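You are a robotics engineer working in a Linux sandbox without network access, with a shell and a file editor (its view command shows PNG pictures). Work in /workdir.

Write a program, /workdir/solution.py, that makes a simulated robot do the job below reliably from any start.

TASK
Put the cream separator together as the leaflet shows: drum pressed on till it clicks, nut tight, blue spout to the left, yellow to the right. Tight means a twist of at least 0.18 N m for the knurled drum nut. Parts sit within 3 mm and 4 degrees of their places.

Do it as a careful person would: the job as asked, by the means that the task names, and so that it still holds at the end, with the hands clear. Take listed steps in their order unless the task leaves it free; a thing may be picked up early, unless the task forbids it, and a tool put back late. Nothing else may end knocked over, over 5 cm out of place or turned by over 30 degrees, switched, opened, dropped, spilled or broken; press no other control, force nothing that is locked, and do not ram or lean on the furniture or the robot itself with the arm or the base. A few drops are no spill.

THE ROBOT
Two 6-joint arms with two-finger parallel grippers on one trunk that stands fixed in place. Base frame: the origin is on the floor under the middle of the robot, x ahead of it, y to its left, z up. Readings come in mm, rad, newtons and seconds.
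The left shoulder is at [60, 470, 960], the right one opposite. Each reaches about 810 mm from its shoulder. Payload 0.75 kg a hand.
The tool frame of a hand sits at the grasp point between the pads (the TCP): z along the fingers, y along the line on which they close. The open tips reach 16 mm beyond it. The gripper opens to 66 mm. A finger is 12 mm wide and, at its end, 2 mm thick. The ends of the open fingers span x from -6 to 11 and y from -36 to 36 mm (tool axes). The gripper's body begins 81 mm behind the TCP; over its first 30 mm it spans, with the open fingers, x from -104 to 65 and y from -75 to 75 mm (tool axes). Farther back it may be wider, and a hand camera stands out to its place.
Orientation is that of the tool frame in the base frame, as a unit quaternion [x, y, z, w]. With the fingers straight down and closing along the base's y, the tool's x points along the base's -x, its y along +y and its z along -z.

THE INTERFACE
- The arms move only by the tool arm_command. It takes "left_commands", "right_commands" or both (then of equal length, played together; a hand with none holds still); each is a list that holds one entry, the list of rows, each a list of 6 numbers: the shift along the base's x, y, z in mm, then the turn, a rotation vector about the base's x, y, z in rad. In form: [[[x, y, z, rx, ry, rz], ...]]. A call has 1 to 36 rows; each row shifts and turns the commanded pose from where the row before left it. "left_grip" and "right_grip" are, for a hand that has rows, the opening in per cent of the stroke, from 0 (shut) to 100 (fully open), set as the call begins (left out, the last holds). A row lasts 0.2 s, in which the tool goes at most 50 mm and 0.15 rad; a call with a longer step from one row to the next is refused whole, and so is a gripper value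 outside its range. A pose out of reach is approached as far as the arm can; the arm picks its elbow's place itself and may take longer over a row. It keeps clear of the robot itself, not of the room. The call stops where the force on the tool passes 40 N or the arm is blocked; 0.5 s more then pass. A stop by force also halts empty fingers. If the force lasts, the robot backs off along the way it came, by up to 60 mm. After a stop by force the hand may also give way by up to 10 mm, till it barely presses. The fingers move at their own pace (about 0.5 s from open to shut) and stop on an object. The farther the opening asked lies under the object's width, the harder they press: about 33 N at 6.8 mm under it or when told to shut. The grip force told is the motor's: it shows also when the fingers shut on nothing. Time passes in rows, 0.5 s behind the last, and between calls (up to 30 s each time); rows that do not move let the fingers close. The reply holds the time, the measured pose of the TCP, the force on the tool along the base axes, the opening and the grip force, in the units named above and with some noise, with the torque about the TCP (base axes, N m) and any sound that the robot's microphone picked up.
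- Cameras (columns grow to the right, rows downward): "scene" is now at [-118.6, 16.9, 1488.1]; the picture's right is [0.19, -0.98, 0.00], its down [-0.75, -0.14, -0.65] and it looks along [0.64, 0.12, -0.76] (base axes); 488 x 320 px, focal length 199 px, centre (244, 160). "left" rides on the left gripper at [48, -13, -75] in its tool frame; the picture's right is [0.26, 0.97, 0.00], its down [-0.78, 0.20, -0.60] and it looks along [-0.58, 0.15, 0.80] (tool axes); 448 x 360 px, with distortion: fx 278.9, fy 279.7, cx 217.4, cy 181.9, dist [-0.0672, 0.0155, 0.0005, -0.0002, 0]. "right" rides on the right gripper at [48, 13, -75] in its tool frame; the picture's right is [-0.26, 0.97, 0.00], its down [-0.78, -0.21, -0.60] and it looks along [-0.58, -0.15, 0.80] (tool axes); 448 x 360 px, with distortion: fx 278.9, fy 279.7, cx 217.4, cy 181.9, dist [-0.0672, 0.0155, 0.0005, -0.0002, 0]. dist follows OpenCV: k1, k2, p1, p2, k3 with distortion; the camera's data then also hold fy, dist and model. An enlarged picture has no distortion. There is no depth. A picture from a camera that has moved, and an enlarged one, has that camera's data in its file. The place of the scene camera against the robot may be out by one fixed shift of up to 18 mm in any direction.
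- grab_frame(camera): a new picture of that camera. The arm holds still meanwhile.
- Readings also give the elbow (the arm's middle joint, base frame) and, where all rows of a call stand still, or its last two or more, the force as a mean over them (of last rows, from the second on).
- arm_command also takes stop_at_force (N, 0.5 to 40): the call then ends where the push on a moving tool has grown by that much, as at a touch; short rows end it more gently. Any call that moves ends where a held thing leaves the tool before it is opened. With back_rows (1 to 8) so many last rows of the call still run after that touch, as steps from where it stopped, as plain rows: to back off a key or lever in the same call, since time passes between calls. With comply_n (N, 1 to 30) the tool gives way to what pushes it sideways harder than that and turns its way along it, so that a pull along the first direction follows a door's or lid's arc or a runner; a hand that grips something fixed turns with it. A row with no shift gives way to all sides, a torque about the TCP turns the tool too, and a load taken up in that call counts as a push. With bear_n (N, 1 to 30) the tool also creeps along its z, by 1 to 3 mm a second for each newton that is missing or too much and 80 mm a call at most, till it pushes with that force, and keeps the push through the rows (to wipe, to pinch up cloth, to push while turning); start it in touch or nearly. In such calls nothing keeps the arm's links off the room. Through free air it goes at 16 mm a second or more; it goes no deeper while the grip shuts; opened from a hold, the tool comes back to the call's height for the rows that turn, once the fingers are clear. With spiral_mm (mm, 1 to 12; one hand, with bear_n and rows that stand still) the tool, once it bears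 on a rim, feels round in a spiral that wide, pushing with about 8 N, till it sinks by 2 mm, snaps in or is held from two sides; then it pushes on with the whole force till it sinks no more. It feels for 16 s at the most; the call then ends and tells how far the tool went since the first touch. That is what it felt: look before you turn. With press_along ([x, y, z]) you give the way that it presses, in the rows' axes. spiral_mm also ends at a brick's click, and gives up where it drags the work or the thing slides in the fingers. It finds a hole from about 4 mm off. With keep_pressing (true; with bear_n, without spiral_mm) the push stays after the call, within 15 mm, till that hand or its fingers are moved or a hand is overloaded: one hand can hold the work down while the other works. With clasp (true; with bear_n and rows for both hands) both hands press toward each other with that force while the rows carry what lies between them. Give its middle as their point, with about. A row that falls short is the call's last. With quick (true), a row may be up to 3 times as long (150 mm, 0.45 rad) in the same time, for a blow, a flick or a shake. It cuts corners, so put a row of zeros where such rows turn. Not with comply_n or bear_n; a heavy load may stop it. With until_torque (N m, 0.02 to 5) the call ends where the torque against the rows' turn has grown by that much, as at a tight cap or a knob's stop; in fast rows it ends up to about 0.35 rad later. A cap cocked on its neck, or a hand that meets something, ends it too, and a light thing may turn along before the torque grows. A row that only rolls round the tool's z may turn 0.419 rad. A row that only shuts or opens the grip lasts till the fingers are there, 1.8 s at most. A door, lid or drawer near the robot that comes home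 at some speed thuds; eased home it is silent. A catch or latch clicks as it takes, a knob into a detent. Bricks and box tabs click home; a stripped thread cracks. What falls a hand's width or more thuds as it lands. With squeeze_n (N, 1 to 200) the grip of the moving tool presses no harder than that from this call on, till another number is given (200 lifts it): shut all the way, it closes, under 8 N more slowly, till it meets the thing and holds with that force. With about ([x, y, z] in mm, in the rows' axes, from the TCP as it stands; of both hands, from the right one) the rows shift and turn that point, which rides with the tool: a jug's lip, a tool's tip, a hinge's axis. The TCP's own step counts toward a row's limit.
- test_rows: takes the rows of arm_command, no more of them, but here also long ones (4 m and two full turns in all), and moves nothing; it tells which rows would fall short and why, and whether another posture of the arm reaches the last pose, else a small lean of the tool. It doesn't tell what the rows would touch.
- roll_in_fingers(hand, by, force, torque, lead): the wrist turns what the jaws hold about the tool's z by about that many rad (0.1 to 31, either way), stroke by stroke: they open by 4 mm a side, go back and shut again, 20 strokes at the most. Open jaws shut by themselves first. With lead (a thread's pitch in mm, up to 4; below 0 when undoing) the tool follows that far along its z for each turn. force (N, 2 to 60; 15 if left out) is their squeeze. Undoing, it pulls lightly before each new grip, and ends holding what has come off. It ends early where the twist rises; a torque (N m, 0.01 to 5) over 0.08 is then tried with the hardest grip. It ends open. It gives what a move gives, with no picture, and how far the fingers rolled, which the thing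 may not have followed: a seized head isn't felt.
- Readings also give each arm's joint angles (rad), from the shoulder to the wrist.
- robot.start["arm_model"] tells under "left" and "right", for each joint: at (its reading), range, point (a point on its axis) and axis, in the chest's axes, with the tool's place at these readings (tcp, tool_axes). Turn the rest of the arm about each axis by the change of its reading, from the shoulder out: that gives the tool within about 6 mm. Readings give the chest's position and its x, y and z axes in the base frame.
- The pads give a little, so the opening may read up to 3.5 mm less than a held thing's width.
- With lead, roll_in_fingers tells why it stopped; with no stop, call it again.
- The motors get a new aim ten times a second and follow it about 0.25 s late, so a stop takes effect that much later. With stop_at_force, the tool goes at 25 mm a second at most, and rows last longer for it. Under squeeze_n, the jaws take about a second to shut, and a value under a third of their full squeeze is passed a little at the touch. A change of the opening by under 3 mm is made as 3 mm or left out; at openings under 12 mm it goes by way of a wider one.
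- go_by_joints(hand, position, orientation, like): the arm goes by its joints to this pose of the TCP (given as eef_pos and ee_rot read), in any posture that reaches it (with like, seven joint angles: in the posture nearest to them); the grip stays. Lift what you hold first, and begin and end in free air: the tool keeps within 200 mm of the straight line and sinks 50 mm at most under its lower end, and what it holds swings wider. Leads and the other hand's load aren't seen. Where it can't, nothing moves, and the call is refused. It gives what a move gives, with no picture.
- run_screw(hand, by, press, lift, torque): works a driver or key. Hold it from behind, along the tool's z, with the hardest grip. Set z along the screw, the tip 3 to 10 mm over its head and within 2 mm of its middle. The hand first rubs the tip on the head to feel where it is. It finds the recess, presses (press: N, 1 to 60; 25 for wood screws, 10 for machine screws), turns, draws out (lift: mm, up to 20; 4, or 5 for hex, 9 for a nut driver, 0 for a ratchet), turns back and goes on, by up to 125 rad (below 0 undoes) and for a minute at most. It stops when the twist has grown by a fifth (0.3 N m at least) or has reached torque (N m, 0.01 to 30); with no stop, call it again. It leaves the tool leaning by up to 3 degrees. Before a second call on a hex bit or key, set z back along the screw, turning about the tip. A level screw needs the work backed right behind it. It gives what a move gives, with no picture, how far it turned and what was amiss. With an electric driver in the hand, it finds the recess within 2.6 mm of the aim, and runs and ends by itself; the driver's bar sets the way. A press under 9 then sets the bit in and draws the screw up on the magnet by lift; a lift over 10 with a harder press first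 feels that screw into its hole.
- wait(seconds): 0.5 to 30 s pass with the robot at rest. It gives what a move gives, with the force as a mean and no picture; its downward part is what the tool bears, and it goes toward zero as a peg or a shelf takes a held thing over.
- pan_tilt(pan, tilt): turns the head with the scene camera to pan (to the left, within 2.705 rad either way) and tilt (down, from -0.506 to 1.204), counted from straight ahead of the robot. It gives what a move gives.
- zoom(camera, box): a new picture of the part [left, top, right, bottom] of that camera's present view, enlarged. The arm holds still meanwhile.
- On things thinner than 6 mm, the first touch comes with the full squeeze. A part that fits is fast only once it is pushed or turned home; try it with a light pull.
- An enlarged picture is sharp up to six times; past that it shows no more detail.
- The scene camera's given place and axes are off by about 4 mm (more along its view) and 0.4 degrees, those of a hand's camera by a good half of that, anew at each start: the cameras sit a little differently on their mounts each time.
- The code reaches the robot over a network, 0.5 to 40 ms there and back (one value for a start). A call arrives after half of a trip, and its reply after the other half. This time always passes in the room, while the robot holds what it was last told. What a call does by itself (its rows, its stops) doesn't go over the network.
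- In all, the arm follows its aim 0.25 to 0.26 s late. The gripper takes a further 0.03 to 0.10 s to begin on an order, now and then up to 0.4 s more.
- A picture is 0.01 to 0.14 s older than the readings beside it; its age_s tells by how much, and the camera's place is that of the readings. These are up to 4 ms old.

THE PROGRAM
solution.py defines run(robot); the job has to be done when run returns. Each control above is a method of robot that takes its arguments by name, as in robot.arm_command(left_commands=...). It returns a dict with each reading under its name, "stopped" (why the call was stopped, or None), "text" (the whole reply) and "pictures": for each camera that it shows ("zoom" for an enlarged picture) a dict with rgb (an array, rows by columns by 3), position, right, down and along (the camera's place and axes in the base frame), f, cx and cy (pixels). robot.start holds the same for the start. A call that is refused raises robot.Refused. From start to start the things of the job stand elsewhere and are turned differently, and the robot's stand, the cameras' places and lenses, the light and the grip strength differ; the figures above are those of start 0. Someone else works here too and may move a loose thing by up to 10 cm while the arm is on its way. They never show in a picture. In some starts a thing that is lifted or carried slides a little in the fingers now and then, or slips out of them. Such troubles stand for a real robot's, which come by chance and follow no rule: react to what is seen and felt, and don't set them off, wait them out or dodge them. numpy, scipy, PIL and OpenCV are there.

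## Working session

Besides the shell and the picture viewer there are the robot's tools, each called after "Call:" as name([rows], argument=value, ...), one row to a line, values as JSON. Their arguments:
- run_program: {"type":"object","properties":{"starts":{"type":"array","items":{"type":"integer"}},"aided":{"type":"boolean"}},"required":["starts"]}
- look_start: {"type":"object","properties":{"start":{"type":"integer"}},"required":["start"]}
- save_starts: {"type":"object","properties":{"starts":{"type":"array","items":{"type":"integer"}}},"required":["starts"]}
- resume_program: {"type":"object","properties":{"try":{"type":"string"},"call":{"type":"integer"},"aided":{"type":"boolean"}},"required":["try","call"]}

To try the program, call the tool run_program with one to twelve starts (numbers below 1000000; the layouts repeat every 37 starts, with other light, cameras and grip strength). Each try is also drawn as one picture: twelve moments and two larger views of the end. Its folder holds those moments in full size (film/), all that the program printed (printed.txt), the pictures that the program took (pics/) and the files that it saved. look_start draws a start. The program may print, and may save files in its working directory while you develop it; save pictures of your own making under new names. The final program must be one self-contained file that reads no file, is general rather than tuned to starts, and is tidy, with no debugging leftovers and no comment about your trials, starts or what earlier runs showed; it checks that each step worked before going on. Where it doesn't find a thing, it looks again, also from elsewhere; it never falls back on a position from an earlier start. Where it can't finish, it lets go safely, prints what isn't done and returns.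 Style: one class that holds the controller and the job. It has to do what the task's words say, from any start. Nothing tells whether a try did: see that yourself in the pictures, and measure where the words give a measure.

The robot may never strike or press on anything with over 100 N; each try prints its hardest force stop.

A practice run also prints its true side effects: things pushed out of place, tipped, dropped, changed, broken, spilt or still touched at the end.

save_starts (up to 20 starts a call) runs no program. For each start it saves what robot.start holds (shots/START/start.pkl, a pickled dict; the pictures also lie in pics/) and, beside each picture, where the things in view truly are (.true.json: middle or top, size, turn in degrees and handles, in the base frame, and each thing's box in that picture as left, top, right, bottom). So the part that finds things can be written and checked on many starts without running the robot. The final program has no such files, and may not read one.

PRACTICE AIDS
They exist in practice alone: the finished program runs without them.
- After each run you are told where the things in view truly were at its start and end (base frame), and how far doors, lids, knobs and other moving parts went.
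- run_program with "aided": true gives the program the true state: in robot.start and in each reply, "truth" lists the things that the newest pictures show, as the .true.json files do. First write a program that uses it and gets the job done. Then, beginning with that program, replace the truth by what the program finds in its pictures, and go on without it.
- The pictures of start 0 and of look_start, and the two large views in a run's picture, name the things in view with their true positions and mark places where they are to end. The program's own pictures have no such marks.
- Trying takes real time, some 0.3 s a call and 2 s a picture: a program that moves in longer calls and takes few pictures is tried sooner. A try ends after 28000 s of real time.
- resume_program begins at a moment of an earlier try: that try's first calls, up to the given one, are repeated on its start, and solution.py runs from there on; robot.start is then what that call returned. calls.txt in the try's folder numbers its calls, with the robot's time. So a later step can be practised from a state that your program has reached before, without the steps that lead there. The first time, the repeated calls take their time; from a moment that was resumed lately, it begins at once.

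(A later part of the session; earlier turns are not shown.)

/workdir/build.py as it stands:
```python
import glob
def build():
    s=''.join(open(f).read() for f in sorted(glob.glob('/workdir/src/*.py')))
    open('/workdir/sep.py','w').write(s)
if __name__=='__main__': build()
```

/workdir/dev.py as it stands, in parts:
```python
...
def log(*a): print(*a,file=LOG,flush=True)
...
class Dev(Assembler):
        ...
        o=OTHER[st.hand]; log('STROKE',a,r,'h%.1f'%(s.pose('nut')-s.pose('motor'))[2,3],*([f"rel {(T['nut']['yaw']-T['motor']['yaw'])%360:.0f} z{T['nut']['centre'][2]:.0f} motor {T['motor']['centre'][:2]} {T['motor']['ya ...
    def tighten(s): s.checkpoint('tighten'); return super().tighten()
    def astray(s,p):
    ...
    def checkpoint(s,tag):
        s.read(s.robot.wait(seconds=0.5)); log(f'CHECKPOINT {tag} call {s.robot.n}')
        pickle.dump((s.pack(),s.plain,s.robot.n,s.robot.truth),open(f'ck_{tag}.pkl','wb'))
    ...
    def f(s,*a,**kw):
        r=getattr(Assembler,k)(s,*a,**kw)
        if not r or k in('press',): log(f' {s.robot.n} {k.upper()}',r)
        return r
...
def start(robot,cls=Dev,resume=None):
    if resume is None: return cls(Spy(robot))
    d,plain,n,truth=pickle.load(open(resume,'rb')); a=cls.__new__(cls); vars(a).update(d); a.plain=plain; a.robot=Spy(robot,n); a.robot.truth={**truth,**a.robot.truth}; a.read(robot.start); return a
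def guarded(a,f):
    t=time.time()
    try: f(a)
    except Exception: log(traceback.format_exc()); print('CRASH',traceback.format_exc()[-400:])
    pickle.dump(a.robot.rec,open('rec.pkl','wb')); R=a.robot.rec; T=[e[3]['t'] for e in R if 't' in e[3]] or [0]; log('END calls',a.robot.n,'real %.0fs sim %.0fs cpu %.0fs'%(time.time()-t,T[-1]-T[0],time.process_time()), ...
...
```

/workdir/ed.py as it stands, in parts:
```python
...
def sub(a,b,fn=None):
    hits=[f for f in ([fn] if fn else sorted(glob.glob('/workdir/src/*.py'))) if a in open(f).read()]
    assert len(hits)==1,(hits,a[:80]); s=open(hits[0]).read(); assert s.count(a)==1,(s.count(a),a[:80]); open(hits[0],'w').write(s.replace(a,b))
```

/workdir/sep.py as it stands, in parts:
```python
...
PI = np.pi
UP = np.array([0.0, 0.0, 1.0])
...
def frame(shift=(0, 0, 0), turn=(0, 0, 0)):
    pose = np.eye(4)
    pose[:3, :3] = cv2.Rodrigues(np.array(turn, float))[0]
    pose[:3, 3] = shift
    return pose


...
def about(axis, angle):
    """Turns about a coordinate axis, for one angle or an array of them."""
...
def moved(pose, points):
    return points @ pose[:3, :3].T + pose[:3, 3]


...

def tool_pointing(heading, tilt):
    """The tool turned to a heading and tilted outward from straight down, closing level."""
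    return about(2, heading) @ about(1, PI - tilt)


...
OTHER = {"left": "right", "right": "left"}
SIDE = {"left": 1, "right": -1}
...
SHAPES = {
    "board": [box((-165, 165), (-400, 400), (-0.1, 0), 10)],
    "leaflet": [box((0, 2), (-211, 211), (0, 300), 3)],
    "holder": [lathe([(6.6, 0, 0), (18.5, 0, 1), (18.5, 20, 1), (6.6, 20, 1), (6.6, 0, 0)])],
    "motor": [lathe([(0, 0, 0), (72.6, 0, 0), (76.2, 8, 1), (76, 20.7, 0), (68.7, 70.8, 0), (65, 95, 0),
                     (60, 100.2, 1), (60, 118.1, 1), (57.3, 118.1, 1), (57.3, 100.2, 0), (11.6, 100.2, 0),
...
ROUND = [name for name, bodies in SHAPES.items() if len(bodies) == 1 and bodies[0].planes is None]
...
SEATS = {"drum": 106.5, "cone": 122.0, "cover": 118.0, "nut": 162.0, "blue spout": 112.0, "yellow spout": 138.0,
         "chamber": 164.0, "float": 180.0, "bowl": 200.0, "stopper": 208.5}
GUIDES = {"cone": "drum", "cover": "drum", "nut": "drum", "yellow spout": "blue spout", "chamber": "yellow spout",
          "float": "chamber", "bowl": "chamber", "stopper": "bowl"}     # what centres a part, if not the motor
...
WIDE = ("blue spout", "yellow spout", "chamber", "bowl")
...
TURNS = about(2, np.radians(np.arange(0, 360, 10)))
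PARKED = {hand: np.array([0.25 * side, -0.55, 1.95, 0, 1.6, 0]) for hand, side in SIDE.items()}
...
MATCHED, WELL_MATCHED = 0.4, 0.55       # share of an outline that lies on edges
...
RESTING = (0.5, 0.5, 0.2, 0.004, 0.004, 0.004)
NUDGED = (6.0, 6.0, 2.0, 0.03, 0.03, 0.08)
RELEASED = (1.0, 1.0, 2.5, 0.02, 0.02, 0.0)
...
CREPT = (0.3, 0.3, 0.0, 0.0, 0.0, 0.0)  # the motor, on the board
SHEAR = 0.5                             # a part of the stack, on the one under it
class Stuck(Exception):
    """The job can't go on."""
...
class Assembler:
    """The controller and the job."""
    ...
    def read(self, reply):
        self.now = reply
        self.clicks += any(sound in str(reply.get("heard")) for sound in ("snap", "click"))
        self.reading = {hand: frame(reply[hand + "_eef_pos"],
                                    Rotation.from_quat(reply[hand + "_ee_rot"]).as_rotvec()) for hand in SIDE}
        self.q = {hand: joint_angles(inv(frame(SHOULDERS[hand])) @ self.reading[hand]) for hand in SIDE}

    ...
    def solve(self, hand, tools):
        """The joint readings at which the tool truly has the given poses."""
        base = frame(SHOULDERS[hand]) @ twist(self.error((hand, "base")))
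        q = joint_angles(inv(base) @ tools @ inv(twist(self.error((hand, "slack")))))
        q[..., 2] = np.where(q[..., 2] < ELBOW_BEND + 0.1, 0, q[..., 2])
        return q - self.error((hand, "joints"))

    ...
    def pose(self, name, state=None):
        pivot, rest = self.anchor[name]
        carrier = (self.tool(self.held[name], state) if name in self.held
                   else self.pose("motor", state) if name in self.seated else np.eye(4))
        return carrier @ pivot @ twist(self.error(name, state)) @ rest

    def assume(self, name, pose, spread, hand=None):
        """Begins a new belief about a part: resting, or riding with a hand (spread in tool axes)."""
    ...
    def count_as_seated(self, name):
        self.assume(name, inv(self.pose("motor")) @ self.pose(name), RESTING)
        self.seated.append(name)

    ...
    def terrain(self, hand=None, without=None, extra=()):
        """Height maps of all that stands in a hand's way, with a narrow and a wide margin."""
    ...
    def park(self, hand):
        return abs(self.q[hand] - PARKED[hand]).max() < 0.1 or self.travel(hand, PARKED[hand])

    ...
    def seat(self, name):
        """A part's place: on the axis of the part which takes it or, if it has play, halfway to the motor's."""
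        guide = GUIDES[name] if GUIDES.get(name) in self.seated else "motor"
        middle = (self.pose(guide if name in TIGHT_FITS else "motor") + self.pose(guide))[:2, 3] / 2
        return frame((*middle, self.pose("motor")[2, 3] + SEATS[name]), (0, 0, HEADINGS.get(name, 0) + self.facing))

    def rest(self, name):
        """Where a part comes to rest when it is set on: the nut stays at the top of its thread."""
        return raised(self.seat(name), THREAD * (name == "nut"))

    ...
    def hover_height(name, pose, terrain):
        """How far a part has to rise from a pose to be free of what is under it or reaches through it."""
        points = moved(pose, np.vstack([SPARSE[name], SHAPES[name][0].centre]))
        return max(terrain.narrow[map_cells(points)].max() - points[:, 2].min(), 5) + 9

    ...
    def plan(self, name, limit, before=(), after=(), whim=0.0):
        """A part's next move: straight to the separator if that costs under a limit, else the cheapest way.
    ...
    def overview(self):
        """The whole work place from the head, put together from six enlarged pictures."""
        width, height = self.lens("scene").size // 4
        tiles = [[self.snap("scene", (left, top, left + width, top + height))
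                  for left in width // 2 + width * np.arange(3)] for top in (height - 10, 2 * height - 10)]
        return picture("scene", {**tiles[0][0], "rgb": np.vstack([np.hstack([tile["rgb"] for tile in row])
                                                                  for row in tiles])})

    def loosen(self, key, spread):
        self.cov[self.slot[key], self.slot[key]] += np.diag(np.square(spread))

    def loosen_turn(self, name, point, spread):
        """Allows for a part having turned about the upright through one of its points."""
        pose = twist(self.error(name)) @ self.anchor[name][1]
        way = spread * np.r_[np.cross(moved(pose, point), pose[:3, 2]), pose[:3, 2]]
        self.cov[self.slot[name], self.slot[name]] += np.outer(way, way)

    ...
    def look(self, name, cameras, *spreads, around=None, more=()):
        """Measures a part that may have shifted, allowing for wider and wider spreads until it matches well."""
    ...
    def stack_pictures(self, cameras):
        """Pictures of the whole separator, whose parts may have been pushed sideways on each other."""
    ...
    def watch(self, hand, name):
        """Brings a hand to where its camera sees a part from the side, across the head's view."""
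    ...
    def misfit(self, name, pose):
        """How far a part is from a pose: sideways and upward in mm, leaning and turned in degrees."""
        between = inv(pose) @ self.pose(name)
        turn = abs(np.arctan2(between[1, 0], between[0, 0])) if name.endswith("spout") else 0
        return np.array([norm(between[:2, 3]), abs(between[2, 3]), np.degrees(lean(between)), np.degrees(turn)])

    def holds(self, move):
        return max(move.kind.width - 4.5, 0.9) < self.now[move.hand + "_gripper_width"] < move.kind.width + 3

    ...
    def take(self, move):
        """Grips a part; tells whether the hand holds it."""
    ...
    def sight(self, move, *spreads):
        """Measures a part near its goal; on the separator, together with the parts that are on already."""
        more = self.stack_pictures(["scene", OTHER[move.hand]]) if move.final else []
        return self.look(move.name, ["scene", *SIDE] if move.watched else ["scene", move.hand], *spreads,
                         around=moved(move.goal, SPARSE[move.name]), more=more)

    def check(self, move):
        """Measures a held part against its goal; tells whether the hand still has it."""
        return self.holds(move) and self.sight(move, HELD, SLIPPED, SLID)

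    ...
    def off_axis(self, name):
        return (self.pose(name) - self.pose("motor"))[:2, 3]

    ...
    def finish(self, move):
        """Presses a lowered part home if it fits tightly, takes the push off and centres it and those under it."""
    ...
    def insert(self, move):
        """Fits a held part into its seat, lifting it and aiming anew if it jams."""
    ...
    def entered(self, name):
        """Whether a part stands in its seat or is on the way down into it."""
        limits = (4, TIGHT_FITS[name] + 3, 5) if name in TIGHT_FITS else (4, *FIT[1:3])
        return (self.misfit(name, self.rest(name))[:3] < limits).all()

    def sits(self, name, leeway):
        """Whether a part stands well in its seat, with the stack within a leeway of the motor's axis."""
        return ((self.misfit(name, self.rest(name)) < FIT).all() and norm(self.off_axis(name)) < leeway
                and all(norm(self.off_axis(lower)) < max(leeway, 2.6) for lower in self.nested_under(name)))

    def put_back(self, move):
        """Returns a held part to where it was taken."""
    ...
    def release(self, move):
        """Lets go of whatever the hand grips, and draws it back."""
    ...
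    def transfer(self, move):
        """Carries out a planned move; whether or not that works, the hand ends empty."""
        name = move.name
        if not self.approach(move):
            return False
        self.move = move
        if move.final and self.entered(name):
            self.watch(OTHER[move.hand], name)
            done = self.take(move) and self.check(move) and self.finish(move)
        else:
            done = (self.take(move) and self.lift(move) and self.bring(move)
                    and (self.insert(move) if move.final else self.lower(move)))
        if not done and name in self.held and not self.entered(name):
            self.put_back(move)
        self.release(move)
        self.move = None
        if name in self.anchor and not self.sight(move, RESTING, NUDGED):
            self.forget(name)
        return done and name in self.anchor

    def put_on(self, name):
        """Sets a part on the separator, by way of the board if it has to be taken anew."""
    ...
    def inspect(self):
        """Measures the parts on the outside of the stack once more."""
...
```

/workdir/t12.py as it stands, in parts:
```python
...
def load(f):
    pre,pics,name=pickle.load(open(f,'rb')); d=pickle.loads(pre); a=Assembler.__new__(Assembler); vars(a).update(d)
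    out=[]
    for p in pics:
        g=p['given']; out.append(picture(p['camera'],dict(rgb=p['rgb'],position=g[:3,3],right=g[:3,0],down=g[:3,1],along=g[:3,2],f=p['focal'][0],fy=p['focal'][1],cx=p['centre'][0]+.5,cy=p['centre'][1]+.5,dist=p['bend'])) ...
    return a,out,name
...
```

View /workdir/v/m.png

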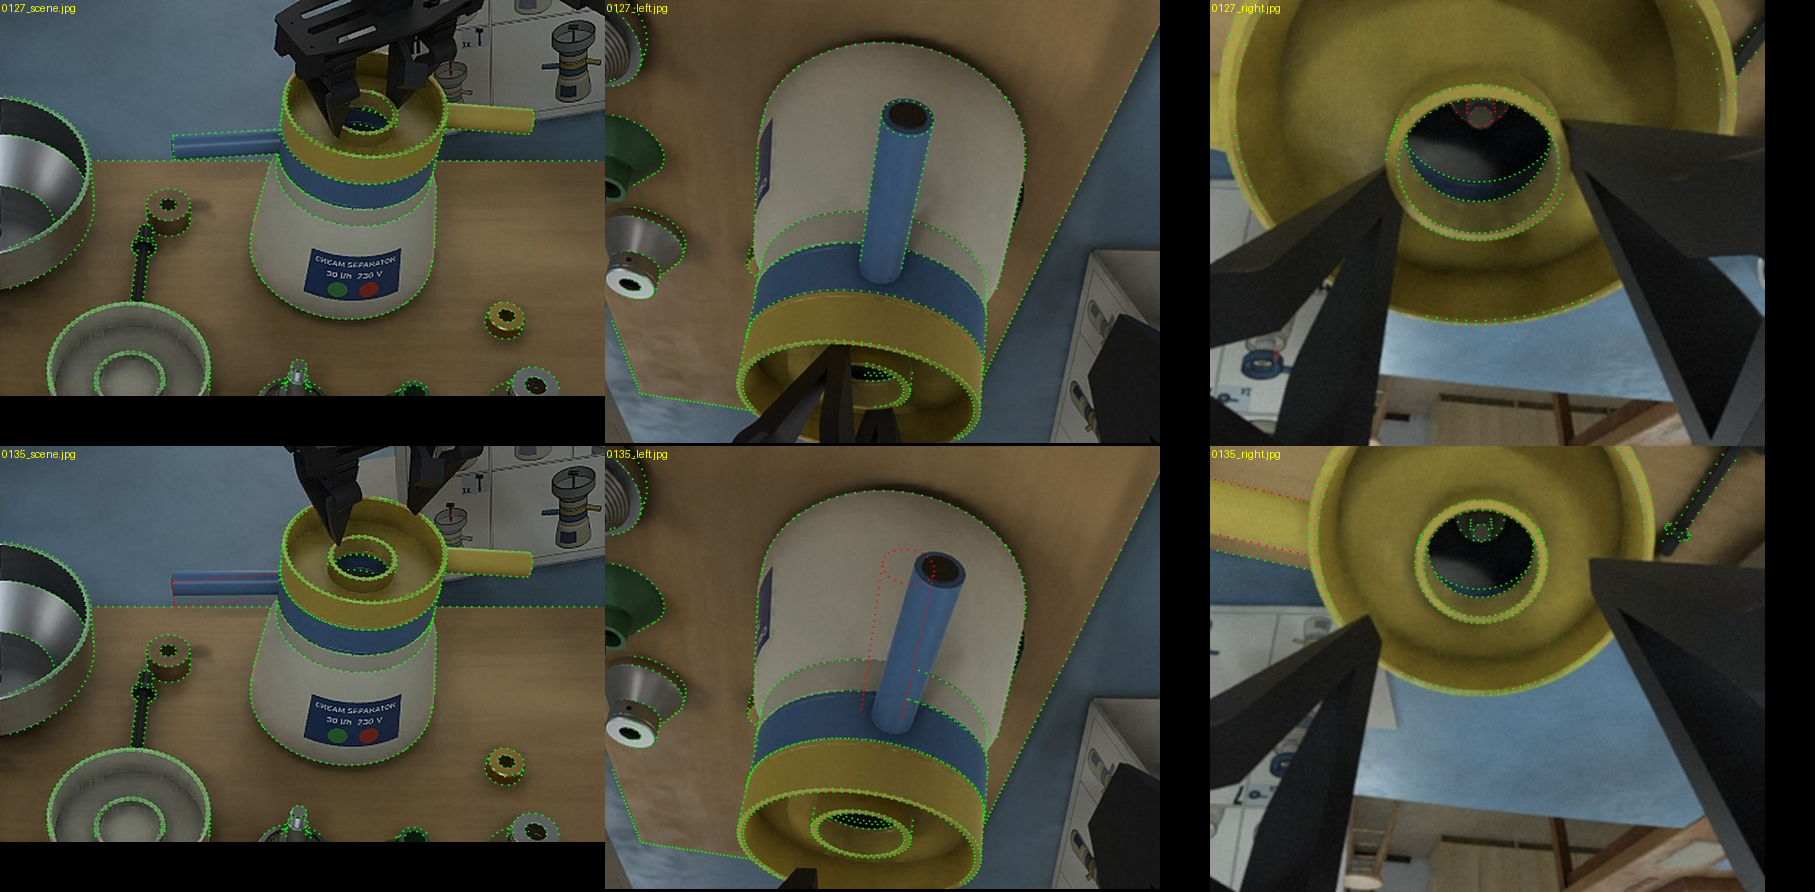

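```bash
cd /workdir && ls runs | tail -40 | tr '\n' ' '; echo; for r in $(ls runs | grep -E "^03[0-6]"); do echo "== $r"; grep -E "^TRUE (blue|yellow)" runs/$r/log.txt | cut -c1-70; awk '/^PLAN/{p=$2" "$3} /match/{ if ($0 ~ /[:,]blu[0-9],|[:,]blu[0-9] |[:,]blu1[0-9][ ,]|[:,]yel[0-9][ ,]/) {c[p]++; if(!(p in f)){f[p]=$1; print "   first low tube", p, $1}} }' runs/$r/log.txt; done
```

```text
013_start7 013_start9 014_start0 015_start0 016_start0 017_start0 018_start0 019_start0 020_start0 021_start0 022_start0 023_start0 024_start0 025_start0 026_start0 027_start1 027_start2 027_start22 027_start3 028_start22 029_start22 029_start34 029_start5 029_start9 030_start9 031_start5 032_start39 032_start42 032_start57 032_start68 033_start39 034_start39 035_start51 035_start53 035_start54 035_start62 036_start51 036_start53 036_start57 036_start62 
== 030_start9
== 031_start5
== 032_start39
TRUE blue spout [ -17.9 -179.1   -0. ] yaw 120.0 tilt 0 foot [ 0. 32.]
TRUE blue spout [  0.    0.7 112. ] yaw 180.0 tilt 0 foot [112. 144.] 
TRUE yellow spout [ -0.   1. 138.] yaw 0.0 tilt 0 foot [138. 170.] mot
== 032_start42
TRUE blue spout [  38.4 -199.8   -0. ] yaw -2.0 tilt 0 foot [ 0. 32.] 
TRUE blue spout [  47.4 -203.1   -0. ] yaw 8.0 tilt 0 foot [ 0. 32.] m
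TRUE blue spout [  48.8 -203.    -0. ] yaw 6.0 tilt 0 foot [ 0. 32.] m
TRUE blue spout [  0.4   0.1 112. ] yaw 172.0 tilt 0 foot [112. 144.] 
TRUE yellow spout [ -0.  -0. 138.] yaw 0.0 tilt 0 foot [138. 170.] mot
   first low tube yellow spout 0645
   first low tube chamber right 0679
== 032_start57
TRUE blue spout [-164.3 -119.    -0. ] yaw 90.0 tilt 0 foot [ 0. 32.] 
TRUE blue spout [  0.3   0.8 112. ] yaw 179.0 tilt 0 foot [112. 144.] 
TRUE yellow spout [  0.6   1.  138. ] yaw -1.0 tilt 0 foot [138. 170.]
   first low tube stopper right 1510
== 032_start68
== 033_start39
== 034_start39
TRUE blue spout [ -1.    0.7 112. ] yaw 180.0 tilt 0 foot [112. 144.] 
TRUE yellow spout [  1.   1. 138.] yaw 0.0 tilt 0 foot [138. 170.] mot
== 035_start51
TRUE blue spout [ -42.9 -150.1   -0. ] yaw 120.0 tilt 0 foot [ 0. 32.]
TRUE blue spout [ -1.    0.7 112. ] yaw 180.0 tilt 0 foot [112. 144.] 
TRUE yellow spout [ -2.  -0. 138.] yaw 0.0 tilt 0 foot [138. 170.] mot
== 035_start53
TRUE blue spout [-166.1 -122.9   -0. ] yaw 150.0 tilt 0 foot [ 0. 32.]
TRUE blue spout [  1.   -0.3 112. ] yaw 180.0 tilt 0 foot [112. 144.] 
TRUE yellow spout [-116.  -126.7   -0. ] yaw -31.0 tilt 0 foot [ 0. 32
TRUE yellow spout [ -1.  -0. 138.] yaw 0.0 tilt 0 foot [138. 170.] mot
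== 035_start54
TRUE blue spout [-165.2  -59.4   -0. ] yaw 64.0 tilt 0 foot [ 0. 32.] 
TRUE blue spout [ -1.7  -0.2 112. ] yaw 179.0 tilt 0 foot [112. 144.] 
TRUE yellow spout [ -2.  -0. 138.] yaw 0.0 tilt 0 foot [138. 170.] mot
== 035_start62
TRUE blue spout [ -1.    0.7 112. ] yaw -180.0 tilt 0 foot [112. 144.]
TRUE yellow spout [ -1.   1. 138.] yaw 0.0 tilt 0 foot [138. 170.] mot
   first low tube bowl right 0796
== 036_start51
TRUE blue spout [  1.   -0.3 112. ] yaw 180.0 tilt 0 foot [112. 144.] 
TRUE yellow spout [ -1.  -0. 138.] yaw 0.0 tilt 0 foot [138. 170.] mot
   first low tube bowl right 0404
== 036_start53
TRUE blue spout [   8.1 -299.9   -0. ] yaw -150.0 tilt 0 foot [ 0. 32.
TRUE blue spout [  0.   -0.3 112. ] yaw 180.0 tilt 0 foot [112. 144.] 
TRUE yellow spout [ -0.  -1. 138.] yaw 0.0 tilt 0 foot [138. 170.] mot
   first low tube bowl left 0466
== 036_start57
TRUE blue spout [  43.  -147.7   -0. ] yaw 0.0 tilt 0 foot [ 0. 32.] m
TRUE blue spout [ -44.2 -330.5   -0. ] yaw 61.0 tilt 0 foot [ 0. 32.] 
TRUE blue spout [  0.   -0.3 112. ] yaw 180.0 tilt 0 foot [112. 144.] 
TRUE yellow spout [ -0.  -0. 138.] yaw 0.0 tilt 0 foot [138. 170.] mot
== 036_start62
TRUE blue spout [  0.   -0.3 112. ] yaw -180.0 tilt 0 foot [112. 144.]
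TRUE yellow spout [ -0.2  -0.1 138. ] yaw 2.0 tilt 0 foot [138. 170.] 
   first low tube yellow spout 0135
   first low tube chamber right 0164
   first low tube float right 0219
   first low tube bowl right 0356
   first low tube stopper right 0615
```

```bash
cd /workdir && awk '/^PLAN blue spout.*final True/{on=1} on{print} /^PLAN yellow/{if(on)exit}' runs/032_start42/log.txt | cut -c1-230 | tail -42
```

```text
  568 drive r 5 miss [0.6 0.1 0.2|0.2 -0.1 0.0] F [ 1  0 -3] w22.4 
 0570 match blue spout q0.87 S:yel46,blu91/146 R:blu83/189 (48.3 -203.4 0.3 tilt -0.1 0.2 yaw 8.5) err[ 1.3 -0.2  0.5] tt0
TRANSFER blue spout False 
TRUE blue spout [  48.8 -203.    -0. ] yaw 6.0 tilt 0 foot [ 0. 32.] motor [564.0, -125.0, 820.0] -90.0
PLAN blue spout right w3 tilt 23->23 final True cost 4.8 0.0s
CHECKPOINT blu576 call 577
  578 drive r 3 miss [1.1 0.1 -0.4|0.2 -0.3 0.3] F [0 0 1] w22.4 
 0579 match blue spout q0.85 R:blu85/185 (48.1 -203.4 0.3 tilt -0.1 0.1 yaw 8.6) err[ 1.1 -0.1  0.5] tt0
  580 drive r 4 miss [0.8 2.3 2.9|0.1 -0.5 -0.1] F [3 0 1] w22.4 
 0581 match blue spout q0.81 R:blu81/145 (48.0 -203.5 0.3 tilt -0.0 0.3 yaw 8.5) err[ 1.  -0.2  0.6] tt0
  582 drive r 3 miss [0.5 1.6 2.0|-0.0 -0.3 -0.0] F [0 0 2] w22.4 
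 0583 match blue spout q0.75 R:blu75/96 (48.2 -203.4 0.4 tilt 0.0 0.4 yaw 8.5) err[ 1.2 -0.1  0.7] tt0
  584 drive r 1 miss [-0.6 0.9 0.1|-0.0 0.1 0.0] F [-3 -2  1] w22.4 
  585 drive r 1 miss [-1.5 0.1 -0.7|-0.1 0.2 0.2] F [ 6  3 -2] w22.4 
  586 drive r 1 miss [-0.5 -0.1 -0.1|-0.1 0.2 0.1] F [-8 -4  1] w22.4 
  587 grip r 0 -> 2.1 f28.8
  588 drive r 2 miss [1.4 0.7 -2.2|0.1 0.0 -0.1] F [ 5  2 -3] w2.1 
 0589 match blue spout q0.85 R:blu85/86 (47.0 -206.7 12.8 tilt 0.1 0.7 yaw 6.1) err[3.3 0.5 1.3] tt0
  591 drive r 36 miss [1.5 -2.2 -2.9|-0.0 -0.2 -0.2] F [11  5  0] w1.8 
  592 drive l 3 miss [-1.1 0.0 1.1|0.2 -0.1 -0.2] F [-6  6  0] w66.1 
  593 drive r 1 miss [-0.1 -1.6 -3.2|0.0 -0.0 -0.1] F [4 2 0] w1.8 
  594 drive r 1 miss [0.5 -1.0 0.8|0.0 -0.0 -0.2] F [-10  -5  -1] w1.8 
  595 drive r 1 miss [0.9 -0.3 0.1|-0.1 0.0 -0.0] F [-10  -4  -1] w1.8 
 0598 match blue spout q0.68/0.12 S:sto50,blu78/367,blu17/56 L:yel37,blu56/304,blu8/75 R:blu71/70 (2.2 1.0 130.1 tilt 0.1 0.3 yaw 179.4) err[-6.4  0.3 -0. ] tt1
 0598b match blue spout q0.69/0.06 S:sto42,cov50,blu78/366,blu11/56 L:yel38,blu58/308,blu3/83 R:blu77/75 (2.3 0.9 129.9 tilt 0.3 0.3 yaw 179.5) err[-6.2  0.2 -0.3] tt1
  599 drive r 1 miss [-0.9 0.0 -1.4|-0.2 0.1 0.3] F [10  7 -1] w1.8 
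  600 drive r 1 miss [-0.2 0.1 -0.9|-0.1 -0.1 0.2] F [ 6  4 -1] w1.8 
 0603 match blue spout q0.69/0.11 S:sto45,blu79/363,blu18/56 L:cov50,blu57/308,blu6/77 R:mot47,blu75/70 (0.0 0.1 129.8 tilt -0.1 0.1 yaw -179.9) err[-6.   0.4  0.8] tt0
 0603b match blue spout q0.69/0.09 S:sto43,cov47,blu79/363,blu16/56 L:cov48,blu57/308,blu5/83 R:mot47,blu75/72 (0.1 0.1 129.8 tilt -0.1 0.1 yaw -179.7) err[-6.2  0.4  0.8] tt0
  604 drive r 3 miss [-1.3 -0.7 0.2|0.1 0.0 -0.2] F [4 2 6] w1.8 {'push': 4, 'learn': False}
 0607 match blue spout q0.47/0.08 S:sto40,dru49,blu60/341,blu14/56 L:dru48,blu31/330,blu4/87 R:blu58/70 (-0.9 0.2 113.2 tilt 0.1 -0.2 yaw 179.5) err[-6.6  0.4 -0.7] tt2
 0607b match blue spout q0.67/0.09 S:sto45,dru49,blu78/344,blu19/56 L:blu53/312,blu3/88 R:mot49,blu75/70 (-1.3 0.4 113.9 tilt 1.5 -0.9 yaw -177.8) err[-8.4  0.4  0.6] tt2
  608 drive r 1 miss [0.8 0.6 0.6|0.3 -0.5 0.0] F [2 2 2] w1.8 {'learn': False}
  609 drive r 1 miss [0.7 0.6 0.6|0.1 -0.4 -0.1] F [-1 -1  2] w1.8 
  610 drive r 1 miss [-0.1 0.1 1.2|0.2 -0.0 0.0] F [-9 -4 -2] w1.8 
  611 grip r 22 -> 21.7 f0.2
  612 drive r 6 miss [-0.6 -0.4 -0.6|-0.1 -0.2 0.0] F [10  5 -1] w21.7 
 0615 match blue spout q0.70/0.08 S:sto40,blu76/354,blu20/56 L:dru35,blu62/323,blu0/88 R:blu73/127 (-0.3 -0.6 111.8 tilt -0.1 -0.0 yaw 179.9) err[-6.3 -0.4 -0.1] tt0
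 0615b match blue spout q0.70/0.08 S:sto39,blu76/358,blu20/56 L:dru36,blu61/335,blu0/88 R:blu74/126 (-0.5 -0.5 111.8 tilt -0.1 -0.1 yaw 179.7) err[-6.3 -0.3 -0. ] tt0
TRANSFER blue spout True [0.71 0.2  0.14 0.  ]
TRUE blue spout [  0.4   0.1 112. ] yaw 172.0 tilt 0 foot [112. 144.] motor [564.0, -125.0, 820.0] -90.0
PLAN yellow spout right w3 tilt 15->15 final True cost 1.6 0.1s
```

```bash
cd /workdir && cp -r src old/src_036 && cat ed.py && cat > /tmp/e1.py <<'EOF'
from ed import sub
sub('''WIDE = ("blue spout", "yellow spout", "chamber", "bowl")
''','''WIDE = ("blue spout", "yellow spout", "chamber", "bowl")
STACK = list(SEATS)[4:]                 # the parts that sit loosely on each other
''')
sub('''SCREWED = (0.1''','''DROPPED = (10.0, 10.0, 6.0, 0.15, 0.15, 0.1)
SCREWED = (0.1''')
sub('''@functools.lru_cache(maxsize=None)
def grips_of(name):
    """The kinds of grip on a part: tool poses in its axes at several turns, ready to shut and when shut."""
''','''def tube_grips(name):
    """Across the end of a spout's tube, to turn it where it sits."""
    body = SHAPES[name][1]
    end = moved(body.place, (body.profile[-1, 1] - 9) * UP)
    for tilt in np.radians(np.arange(22.5, 80, 7.5)):
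        tools = frame(end) @ tool_pointing(PI / 2, tilt) @ TURNS[::18] @ frame((-3, 0, -4))
        yield Record(tools=tools, ready=tools, width=18.6, opening=38, wall=0, slewed=False, cost=(tilt - 1) ** 2)


@functools.lru_cache(maxsize=None)
def grips_of(name, covered=False):
    """The kinds of grip on a part: tool poses in its axes at several turns, ready to shut and when shut."""
    if covered and name.endswith("spout"):
        return list(tube_grips(name))
''')
sub('''    def forget(self, name):''','''    def covered(self, name):
        """Whether another part has been set on this one."""
        return any(GUIDES.get(other) == name for other in self.seated)

    def forget(self, name):''')
sub('''        kinds = grips_of(name)
        tools = pose''','''        kinds = grips_of(name, self.covered(name))
        tools = pose''')
sub('''        hands, kinds, later = list(SIDE), grips_of(name), self.terrain(without=name, extra=after)
''','''        hands, kinds = list(SIDE), grips_of(name, self.covered(name))
        later = self.terrain(without=name, extra=after)
''')
sub('''        """Measures a part that may have shifted, allowing for wider and wider spreads until it matches well."""
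''','''        """Measures a part, allowing for wider and wider spreads until it matches well; gives how well, or 0."""
''')
sub('''        return best.qualities[0] > MATCHED
''','''        return best.qualities[0] if best.qualities[0] > MATCHED else 0.0
''')
sub('''        riders = [name for name in self.seated if name in (*WIDE, "float", "stopper")]
        self.loosen("motor", CREPT)
        for lowest, name in enumerate(riders):
            self.loosen_turn(name, np.zeros(3), 0.0 if name in ROUND else 0.005)
            for axis in (0, 1):
                rows = [self.slot[rider].start + axis for rider in riders[lowest:]]
                self.cov[np.ix_(rows, rows)] += SHEAR ** 2
''','''        riders = [name for name in STACK if name in self.seated]
        self.loosen("motor", CREPT)
        for lowest, name in enumerate(riders):
            shear = SHEAR * (4 if GUIDES.get(name) in self.held else 1)
            self.loosen_turn(name, np.zeros(3), 0.0 if name in ROUND else shear / 60)
            for axis in (0, 1):
                rows = [self.slot[rider].start + axis for rider in riders[lowest:]]
                self.cov[np.ix_(rows, rows)] += shear ** 2
''')
sub('''        return [] if name == "float" else [lower for lower in self.seated if lower in WIDE]
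''','''        return [] if name == "float" else [lower for lower in WIDE if SEATS[lower] < SEATS[name] and lower in self.seated]
''')
sub('''        return (self.misfit(name, self.rest(name))[:3] < limits).all()
''','''        return self.covered(name) or (self.misfit(name, self.rest(name))[:3] < limits).all()
''')
sub('''        if not done and name in self.held and not self.entered(name):
            self.put_back(move)
        self.release(move)
        self.move = None
        if name in self.anchor and not self.sight(move, RESTING, NUDGED):
            self.forget(name)
        return done and name in self.anchor
''','''        if not done and name in self.held and self.holds(move) and not self.entered(name):
            self.put_back(move)
        self.release(move)
        self.move = None
        return self.follow_up(move) and done

    def follow_up(self, move):
        """Measures a part that has left the hand; one that got lost may have fallen on the separator."""
        if move.name in self.anchor and self.sight(move, RESTING, NUDGED):
            return True
        if move.final:
            self.assume(move.name, self.rest(move.name), RELEASED)
            if self.sight(move, RESTING, NUDGED, DROPPED) > WELL_MATCHED:
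                return True
        self.forget(move.name)
        return False
''')
sub('''    def inspect(self):
        """Measures the parts on the outside of the stack once more."""
        self.watch("left", "yellow spout")
        more = self.stack_pictures(["scene", "left"])
        for name in (*WIDE, "stopper"):
            self.look(name, ["scene", "left"], RELEASED, more=more)
            if (self.misfit(name, self.seat(name)) > (3, 3, 4, 4)).any() or norm(self.off_axis(name)) > 3:
                raise Stuck(f"the {name} has shifted from its place")
''','''    def inspect(self):
        """Measures the outside of the stack from all sides; gives the parts that aren't well in their places."""
        for hand, name in zip(SIDE, WIDE):
            self.watch(hand, name)
        more = self.stack_pictures(["scene", *SIDE])
        seen = {name: self.look(name, ["scene", *SIDE], RESTING, NUDGED, more=more) for name in (*WIDE, "stopper")}
        return [name for name in seen if not (seen[name] and self.sits(name, 2.7))]

    def put_right(self):
        """Moves back what has shifted or turned in the finished stack, from the bottom up."""
        faulty = self.inspect()
        for attempt in range(5):
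            name = faulty and {"chamber": "bowl"}.get(faulty[0], faulty[0])
            move = name and self.plan(name, np.inf, whim=attempt)
            if not move:
                break
            self.transfer(move)
            if name not in self.anchor:
                self.assume(name, self.seat(name), RELEASED)
            self.count_as_seated(name)
            faulty = self.inspect()
        for name in faulty:
            if (self.misfit(name, self.seat(name)) > (3, 3, 4, 4)).any() or norm(self.off_axis(name)) > 3:
                raise Stuck(f"the {name} has shifted from its place")
''')
sub('''            self.inspect()
            print''','''            self.put_right()
            print''')
EOF
PYTHONPATH=. python /tmp/e1.py && python build.py && cat solution.py && tail -3 runs/036_start62/calls.txt && grep -n CHECKPOINT runs/036_start62/log.txt | tail -3
```

```text
import glob
def sub(a,b,fn=None):
    hits=[f for f in ([fn] if fn else sorted(glob.glob('/workdir/src/*.py'))) if a in open(f).read()]
    assert len(hits)==1,(hits,a[:80]); s=open(hits[0]).read(); assert s.count(a)==1,(s.count(a),a[:80]); open(hits[0],'w').write(s.replace(a,b))
import sys; sys.path.insert(0,'/workdir')
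from dev import *
def est(a): log('EST',[(n[:3],a.off_axis(n).round(1)) for n in a.seated]); log('TRU',[(n[:3],np.subtract(a.robot.truth[n]['centre'],a.robot.truth['motor']['centre'])[:2]-(0,{'blue spout':40,'yellow spout':-33}.get(n,0)),a.robot.truth[n]['yaw']) for n in a.seated])
def trs(a): a.overview(); est(a)
def job(a):
    a.survey(); a.free_stopper()
    for n in('blue spout','yellow spout','chamber','float'): a.put_on(n)
    trs(a); a.assume('float',a.pose('float'),RESTING); a.put_on('float'); trs(a)
    a.put_on('bowl'); trs(a)
    a.assume('bowl',a.pose('bowl'),RESTING); m=a.plan('bowl',DIRECT); a.approach(m); a.watch(OTHER[m.hand],'bowl'); a.take(m); a.check(m)
    for d in(3,6): a.shift(m,a.pose('motor')[:2,3]+(0.5*d,-d)); a.check(m); est(a)
    a.finish(m); a.release(m); a.sight(m,RESTING,NUDGED); log('SITS',a.sits('bowl',1.4)); a.count_as_seated('bowl'); trs(a)
    a.put_on('stopper'); a.inspect(); a.park('left'); a.park('right'); trs(a)
def run(robot): guarded(start(robot),job)
673 605.2 s zoom
674 605.3 s zoom
675 605.3 s zoom
362:CHECKPOINT sto522 call 523
385:CHECKPOINT sto555 call 556
409:CHECKPOINT sto589 call 590
```

```bash
cd /workdir && python - <<'EOF'
import re
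s=open('dev.py').read()
s=s.replace("    def tighten(s):","""    def inspect(s):
        r=super().inspect(); log('INSPECT',r); est(s); return r
    def put_right(s): s.checkpoint('right'); return super().put_right()
    def tighten(s):""")
s+='''
def est(a):
    ns=[n for n in STACK if n in a.seated]; T=a.robot.truth
    log('EST',*[f"{n[:3]}{a.off_axis(n).round(1)}"+('' if n in ROUND else '%.1f'%np.degrees(np.arctan2(*a.pose(n)[1::-1,0]))) for n in ns])
    if 'motor' in T: log('TRU',*[f"{n[:3]}{np.subtract(T[n]['centre'],T['motor']['centre'])[:2]-(0,{'blue spout':40,'yellow spout':-33}.get(n,0))}{T[n]['yaw']:.0f}/{T[n]['centre'][2]:.0f}" for n in ns if n in T],'motor',T['motor']['centre'][:2],T['motor']['yaw'])
'''
open('dev.py','w').write(s)
EOF
cat > solution.py <<'EOF'
import sys; sys.path.insert(0,'/workdir')
from dev import *
def job(a):
    a.put_on('stopper'); a.put_right()
    for name,ang in (('yellow spout',0.13),('blue spout',0.12)):
        a.facing=ang; m=a.plan(name,np.inf); a.transfer(m); a.count_as_seated(name); a.facing=0; log('--- spoiled',name)
    a.put_right(); a.park('left'); a.park('right'); a.overview(); est(a)
def run(robot): guarded(start(robot,resume='/workdir/runs/036_start62/ck_sto589.pkl'),job)
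EOF
cat > t23.py <<'EOF'
import sys,pickle; sys.path.insert(0,'/workdir')
from dev import *
import glob
for run in ('036_start62','036_start51','036_start53','036_start57','035_start54'):
    fs=sorted(glob.glob(f'runs/{run}/ck_sto*.pkl')+glob.glob(f'runs/{run}/ck_flo*.pkl'),key=lambda f:int(f.split('_')[-1][3:-4]))
    d,plain,n,truth=pickle.load(open(fs[-1],'rb')); a=Assembler.__new__(Assembler); vars(a).update(d); a.plain=plain
    for nm in STACK:
        if nm not in a.seated: a.assume(nm,a.seat(nm),RESTING); a.count_as_seated(nm)
    a.q={h:PARKED[h] for h in SIDE}
    for nm in ('blue spout','yellow spout','bowl','stopper'):
        m=a.plan(nm,np.inf); print(run,a.pose('motor')[:2,3].round(),nm,m and (m.hand,round(m.cost,1),np.degrees(np.arccos(-(m.goal@m.hold)[2,2])).round(),a.solve(m.hand,m.goal@m.hold).round(2)))
EOF
OMP_NUM_THREADS=1 python t23.py
```

```text
036_start62 [ 532. -130.] blue spout ('left', np.float64(2.3), np.float64(60.0), array([-0.58,  0.85,  1.16, -1.2 ,  0.86,  1.73]))
036_start62 [ 532. -130.] yellow spout ('right', np.float64(1.4), np.float64(38.0), array([ 0.21,  0.48,  1.53,  0.79,  1.07, -1.71]))
036_start62 [ 532. -130.] bowl ('right', np.float64(0.6), np.float64(30.0), array([ 0.56,  0.28,  1.38, -0.19,  0.98,  0.45]))
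036_start62 [ 532. -130.] stopper ('right', np.float64(1.1), np.float64(35.0), array([ 0.79,  0.43,  1.05, -0.41,  1.22,  0.84]))
036_start51 [529. -22.] blue spout ('left', np.float64(1.4), np.float64(45.0), array([-0.47,  0.68,  1.34, -0.87,  0.93,  1.63]))
036_start51 [529. -22.] yellow spout ('right', np.float64(1.3), np.float64(45.0), array([ 0.39,  0.6 ,  1.38,  0.87,  1.02, -1.63]))
036_start51 [529. -22.] bowl ('right', np.float64(1.5), np.float64(45.0), array([ 0.72,  0.42,  1.28, -0.4 ,  0.74,  0.54]))
036_start51 [529. -22.] stopper ('right', np.float64(2.2), np.float64(60.0), array([ 0.54,  0.65,  0.9 ,  0.97,  1.13, -1.29]))
036_start53 [579.  80.] blue spout ('left', np.float64(1.8), np.float64(52.0), array([-0.19,  0.74,  1.3 , -1.06,  1.14, -1.24]))
036_start53 [579.  80.] yellow spout ('right', np.float64(3.3), np.float64(75.0), array([0.42, 0.97, 1.03, 1.54, 1.08, 1.18]))
036_start53 [579.  80.] bowl ('left', np.float64(1.6), np.float64(45.0), array([-0.66,  0.41,  1.29, -0.57,  0.81,  0.84]))
036_start53 [579.  80.] stopper ('left', np.float64(2.0), np.float64(55.0), array([-0.86,  0.6 ,  0.94,  0.79,  1.03, -1.06]))
036_start57 [623. -22.] blue spout None
036_start57 [623. -22.] yellow spout None
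036_start57 [623. -22.] bowl None
036_start57 [623. -22.] stopper ('right', np.float64(6.2), np.float64(65.0), array([ 0.76,  0.69,  0.88, -0.63,  0.56,  0.61]))
035_start54 [514.  80.] blue spout ('left', np.float64(1.2), np.float64(38.0), array([-0.31,  0.57,  1.48, -0.73,  1.04,  1.64]))
035_start54 [514.  80.] yellow spout ('right', np.float64(2.0), np.float64(60.0), array([ 0.51,  0.74,  1.27,  1.25,  0.93, -1.76]))
035_start54 [514.  80.] bowl ('left', np.float64(0.9), np.float64(45.0), array([-0.86,  0.35,  1.39,  0.  ,  0.64,  0.02]))
035_start54 [514.  80.] stopper ('left', np.float64(1.7), np.float64(45.0), array([-0.91,  0.54,  0.96,  0.66,  1.19, -1.01]))
```

```bash
cd /workdir && cat > /tmp/e2.py <<'EOF'
from ed import sub
sub('''    for tilt in np.radians(np.arange(22.5, 80, 7.5)):
        tools = frame(end) @ tool_pointing(PI / 2, tilt) @ TURNS[::18] @ frame((-3, 0, -4))
        yield Record(tools=tools, ready=tools, width=18.6, opening=38, wall=0, slewed=False, cost=(tilt - 1) ** 2)
''','''    for tilt, roll in itertools.product(np.radians(np.arange(20, 80, 10)), np.radians(np.arange(-45, 46, 15))):
        tools = frame(end, (0, roll, 0)) @ tool_pointing(PI / 2, tilt) @ TURNS[::18] @ frame((-3, 0, -4))
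        yield Record(tools=tools, ready=tools, width=18.6, opening=38, wall=0, slewed=False,
                     cost=(tilt - 1) ** 2 + 3 * roll ** 2)
''')
sub('''        rises = (0, self.hover_height(name, pose, terrain))
''','''        rises = (0, 0 if self.covered(name) else self.hover_height(name, pose, terrain))
''')
EOF
PYTHONPATH=. python /tmp/e2.py && python build.py && OMP_NUM_THREADS=1 python t23.py
```

```text
036_start62 [ 532. -130.] blue spout ('left', np.float64(0.9), np.float64(40.0), array([-0.65,  0.88,  0.9 , -0.62,  0.98,  1.19]))
036_start62 [ 532. -130.] yellow spout ('right', np.float64(1.3), np.float64(30.0), array([0.25, 0.48, 1.48, 0.62, 1.08, 1.56]))
036_start62 [ 532. -130.] bowl ('right', np.float64(0.1), np.float64(8.0), array([ 0.52,  0.51,  0.94, -0.02,  1.55,  0.51]))
036_start62 [ 532. -130.] stopper ('right', np.float64(1.1), np.float64(35.0), array([ 0.79,  0.43,  1.05, -0.41,  1.22,  0.84]))
036_start51 [529. -22.] blue spout ('left', np.float64(1.3), np.float64(40.0), array([-0.49,  0.68,  1.29, -0.74,  0.95,  1.51]))
036_start51 [529. -22.] yellow spout ('right', np.float64(1.3), np.float64(40.0), array([ 0.41,  0.6 ,  1.34,  0.75,  1.04, -1.53]))
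036_start51 [529. -22.] bowl ('right', np.float64(0.5), np.float64(30.0), array([ 0.69,  0.59,  0.89, -0.19,  1.18,  0.35]))
036_start51 [529. -22.] stopper ('right', np.float64(2.2), np.float64(60.0), array([ 0.54,  0.65,  0.9 ,  0.97,  1.13, -1.29]))
036_start53 [579.  80.] blue spout ('left', np.float64(1.4), np.float64(40.0), array([-0.24,  0.72,  1.24, -0.79,  1.12, -1.46]))
036_start53 [579.  80.] yellow spout ('right', np.float64(1.4), np.float64(42.0), array([ 0.56,  0.81,  0.98,  0.67,  0.84, -1.43]))
036_start53 [579.  80.] bowl ('left', np.float64(0.5), np.float64(30.0), array([-0.59,  0.57,  0.91,  0.2 ,  1.18, -0.43]))
036_start53 [579.  80.] stopper ('left', np.float64(2.0), np.float64(55.0), array([-0.86,  0.6 ,  0.94,  0.79,  1.03, -1.06]))
036_start57 [623. -22.] blue spout ('left', np.float64(1.5), np.float64(42.0), array([-0.43,  0.88,  0.95, -0.69,  0.86, -1.51]))
036_start57 [623. -22.] yellow spout ('right', np.float64(1.4), np.float64(42.0), array([0.37, 0.85, 0.92, 0.65, 1.02, 1.52]))
036_start57 [623. -22.] bowl ('right', np.float64(3.5), np.float64(45.0), array([ 0.72,  0.79,  0.64, -0.57,  1.15,  0.74]))
036_start57 [623. -22.] stopper ('right', np.float64(6.2), np.float64(65.0), array([ 0.76,  0.69,  0.88, -0.63,  0.56,  0.61]))
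035_start54 [514.  80.] blue spout ('left', np.float64(1.3), np.float64(40.0), array([-0.28,  0.57,  1.5 , -0.79,  1.04, -1.43]))
035_start54 [514.  80.] yellow spout ('right', np.float64(1.1), np.float64(40.0), array([ 0.58,  0.76,  1.04,  0.7 ,  1.02, -1.26]))
035_start54 [514.  80.] bowl ('left', np.float64(0.3), np.float64(23.0), array([-0.6 ,  0.55,  0.91,  0.12,  1.32, -0.26]))
035_start54 [514.  80.] stopper ('left', np.float64(1.7), np.float64(45.0), array([-0.91,  0.54,  0.96,  0.66,  1.19, -1.01]))
```

```bash
cd /workdir && cat > /tmp/e3.py <<'EOF'
from ed import sub
sub('''def tool_pointing(heading, tilt):''','''def yaw(pose):
    return np.arctan2(pose[1, 0], pose[0, 0])


def tool_pointing(heading, tilt):''')
sub('''        turn = abs(np.arctan2(between[1, 0], between[0, 0])) if name.endswith("spout") else 0
''','''        turn = abs(yaw(between)) if name in SPOUTS else 0
''')
sub('''            self.watch(OTHER[move.hand], name)
            done = self.take(move) and self.check(move) and self.finish(move)
''','''            if name not in SPOUTS:
                move.goal = move.goal @ about(2, yaw(inv(move.goal) @ move.start))
            self.watch(OTHER[move.hand], name)
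            done = self.take(move) and self.check(move) and self.finish(move)
''')
sub('''WIDE = ("blue spout", "yellow spout", "chamber", "bowl")
''','''SPOUTS = ("blue spout", "yellow spout")
WIDE = (*SPOUTS, "chamber", "bowl")
''')
sub('for hand, name in zip(SIDE, WIDE):','for hand, name in zip(SIDE, SPOUTS):')
import glob
for f in glob.glob('/workdir/src/*.py'):
    s=open(f).read(); t=s.replace('name.endswith("spout")','name in SPOUTS')
    if t!=s: open(f,'w').write(t)
EOF
PYTHONPATH=. python /tmp/e3.py && python build.py && grep -n "SPOUTS" sep.py | cut -c1-140
```

```text
444:SPOUTS = ("blue spout", "yellow spout")
445:WIDE = (*SPOUTS, "chamber", "bowl")
522:    if covered and name in SPOUTS:
806:        bodies = SHAPES[name][:1] if name in SPOUTS else SHAPES[name]
852:        if name in SPOUTS:
1243:            if best and name in SPOUTS and best.qualities[-1] < MATCHED < best.qualities[0]:
1412:        turn = abs(yaw(between)) if name in SPOUTS else 0
1621:            if name not in SPOUTS:
1800:        for hand, name in zip(SIDE, SPOUTS):
```

Call:
resume_program(try="036_start62", call=590, aided=true)

```text
start 62: the program ran to its end; ended at 957 s after 504 calls; force stops 0; side effects: none; picture: runs/037_start62/film.png
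truly, at the start (base frame, mm): dividing cone middle [350.0, -162.0, 775.0], turned -90.0 degrees; drum cover middle [350.0, -248.0, 780.0], turned -90.0 degrees; skim milk spout middle [555.0, -365.0, 774.0], turned 0.0 degrees; cream spout middle [351.0, -416.0, 774.0], turned -20.0 degrees; float chamber middle [370.0, 47.0, 779.0], turned -90.0 degrees; milk float middle [321.0, 171.0, 769.0], turned 133.0 degrees; separator bowl middle [530.0, 173.0, 800.0], turned -90.0 degrees; milk stopper middle [483.0, 43.0, 767.0], turned -94.0 degrees; separator drum middle [350.0, -75.0, 792.0], turned -90.0 degrees; knurled drum nut middle [440.0, -250.0, 764.0], turned -90.0 degrees; separator motor middle [515.0, -125.0, 820.0], turned -90.0 degrees; dairy board middle [465.0, -125.0, 764.0], turned -90.0 degrees
truly, at the end (base frame, mm): dividing cone middle [350.0, -162.0, 775.0], turned -90.0 degrees; drum cover middle [350.0, -248.0, 780.0], turned -90.0 degrees; skim milk spout middle [516.0, -85.0, 886.0], turned -180.0 degrees; cream spout middle [515.0, -159.0, 912.0], turned 0.0 degrees; float chamber middle [516.0, -126.0, 943.0], turned -125.0 degrees; separator bowl middle [518.0, -125.0, 1000.0], turned -110.0 degrees; milk stopper middle [517.0, -126.0, 1018.0], turned 94.0 degrees; separator drum middle [350.0, -75.0, 792.0], turned -90.0 degrees; knurled drum nut middle [440.0, -250.0, 764.0], turned -90.0 degrees; scrap tray middle [435.0, 545.0, 764.0], turned -90.0 degrees; brass thumb nut middle [340.0, 680.0, 758.0], turned -90.0 degrees; roller guard middle [340.0, 768.0, 754.0], turned -90.0 degrees
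```

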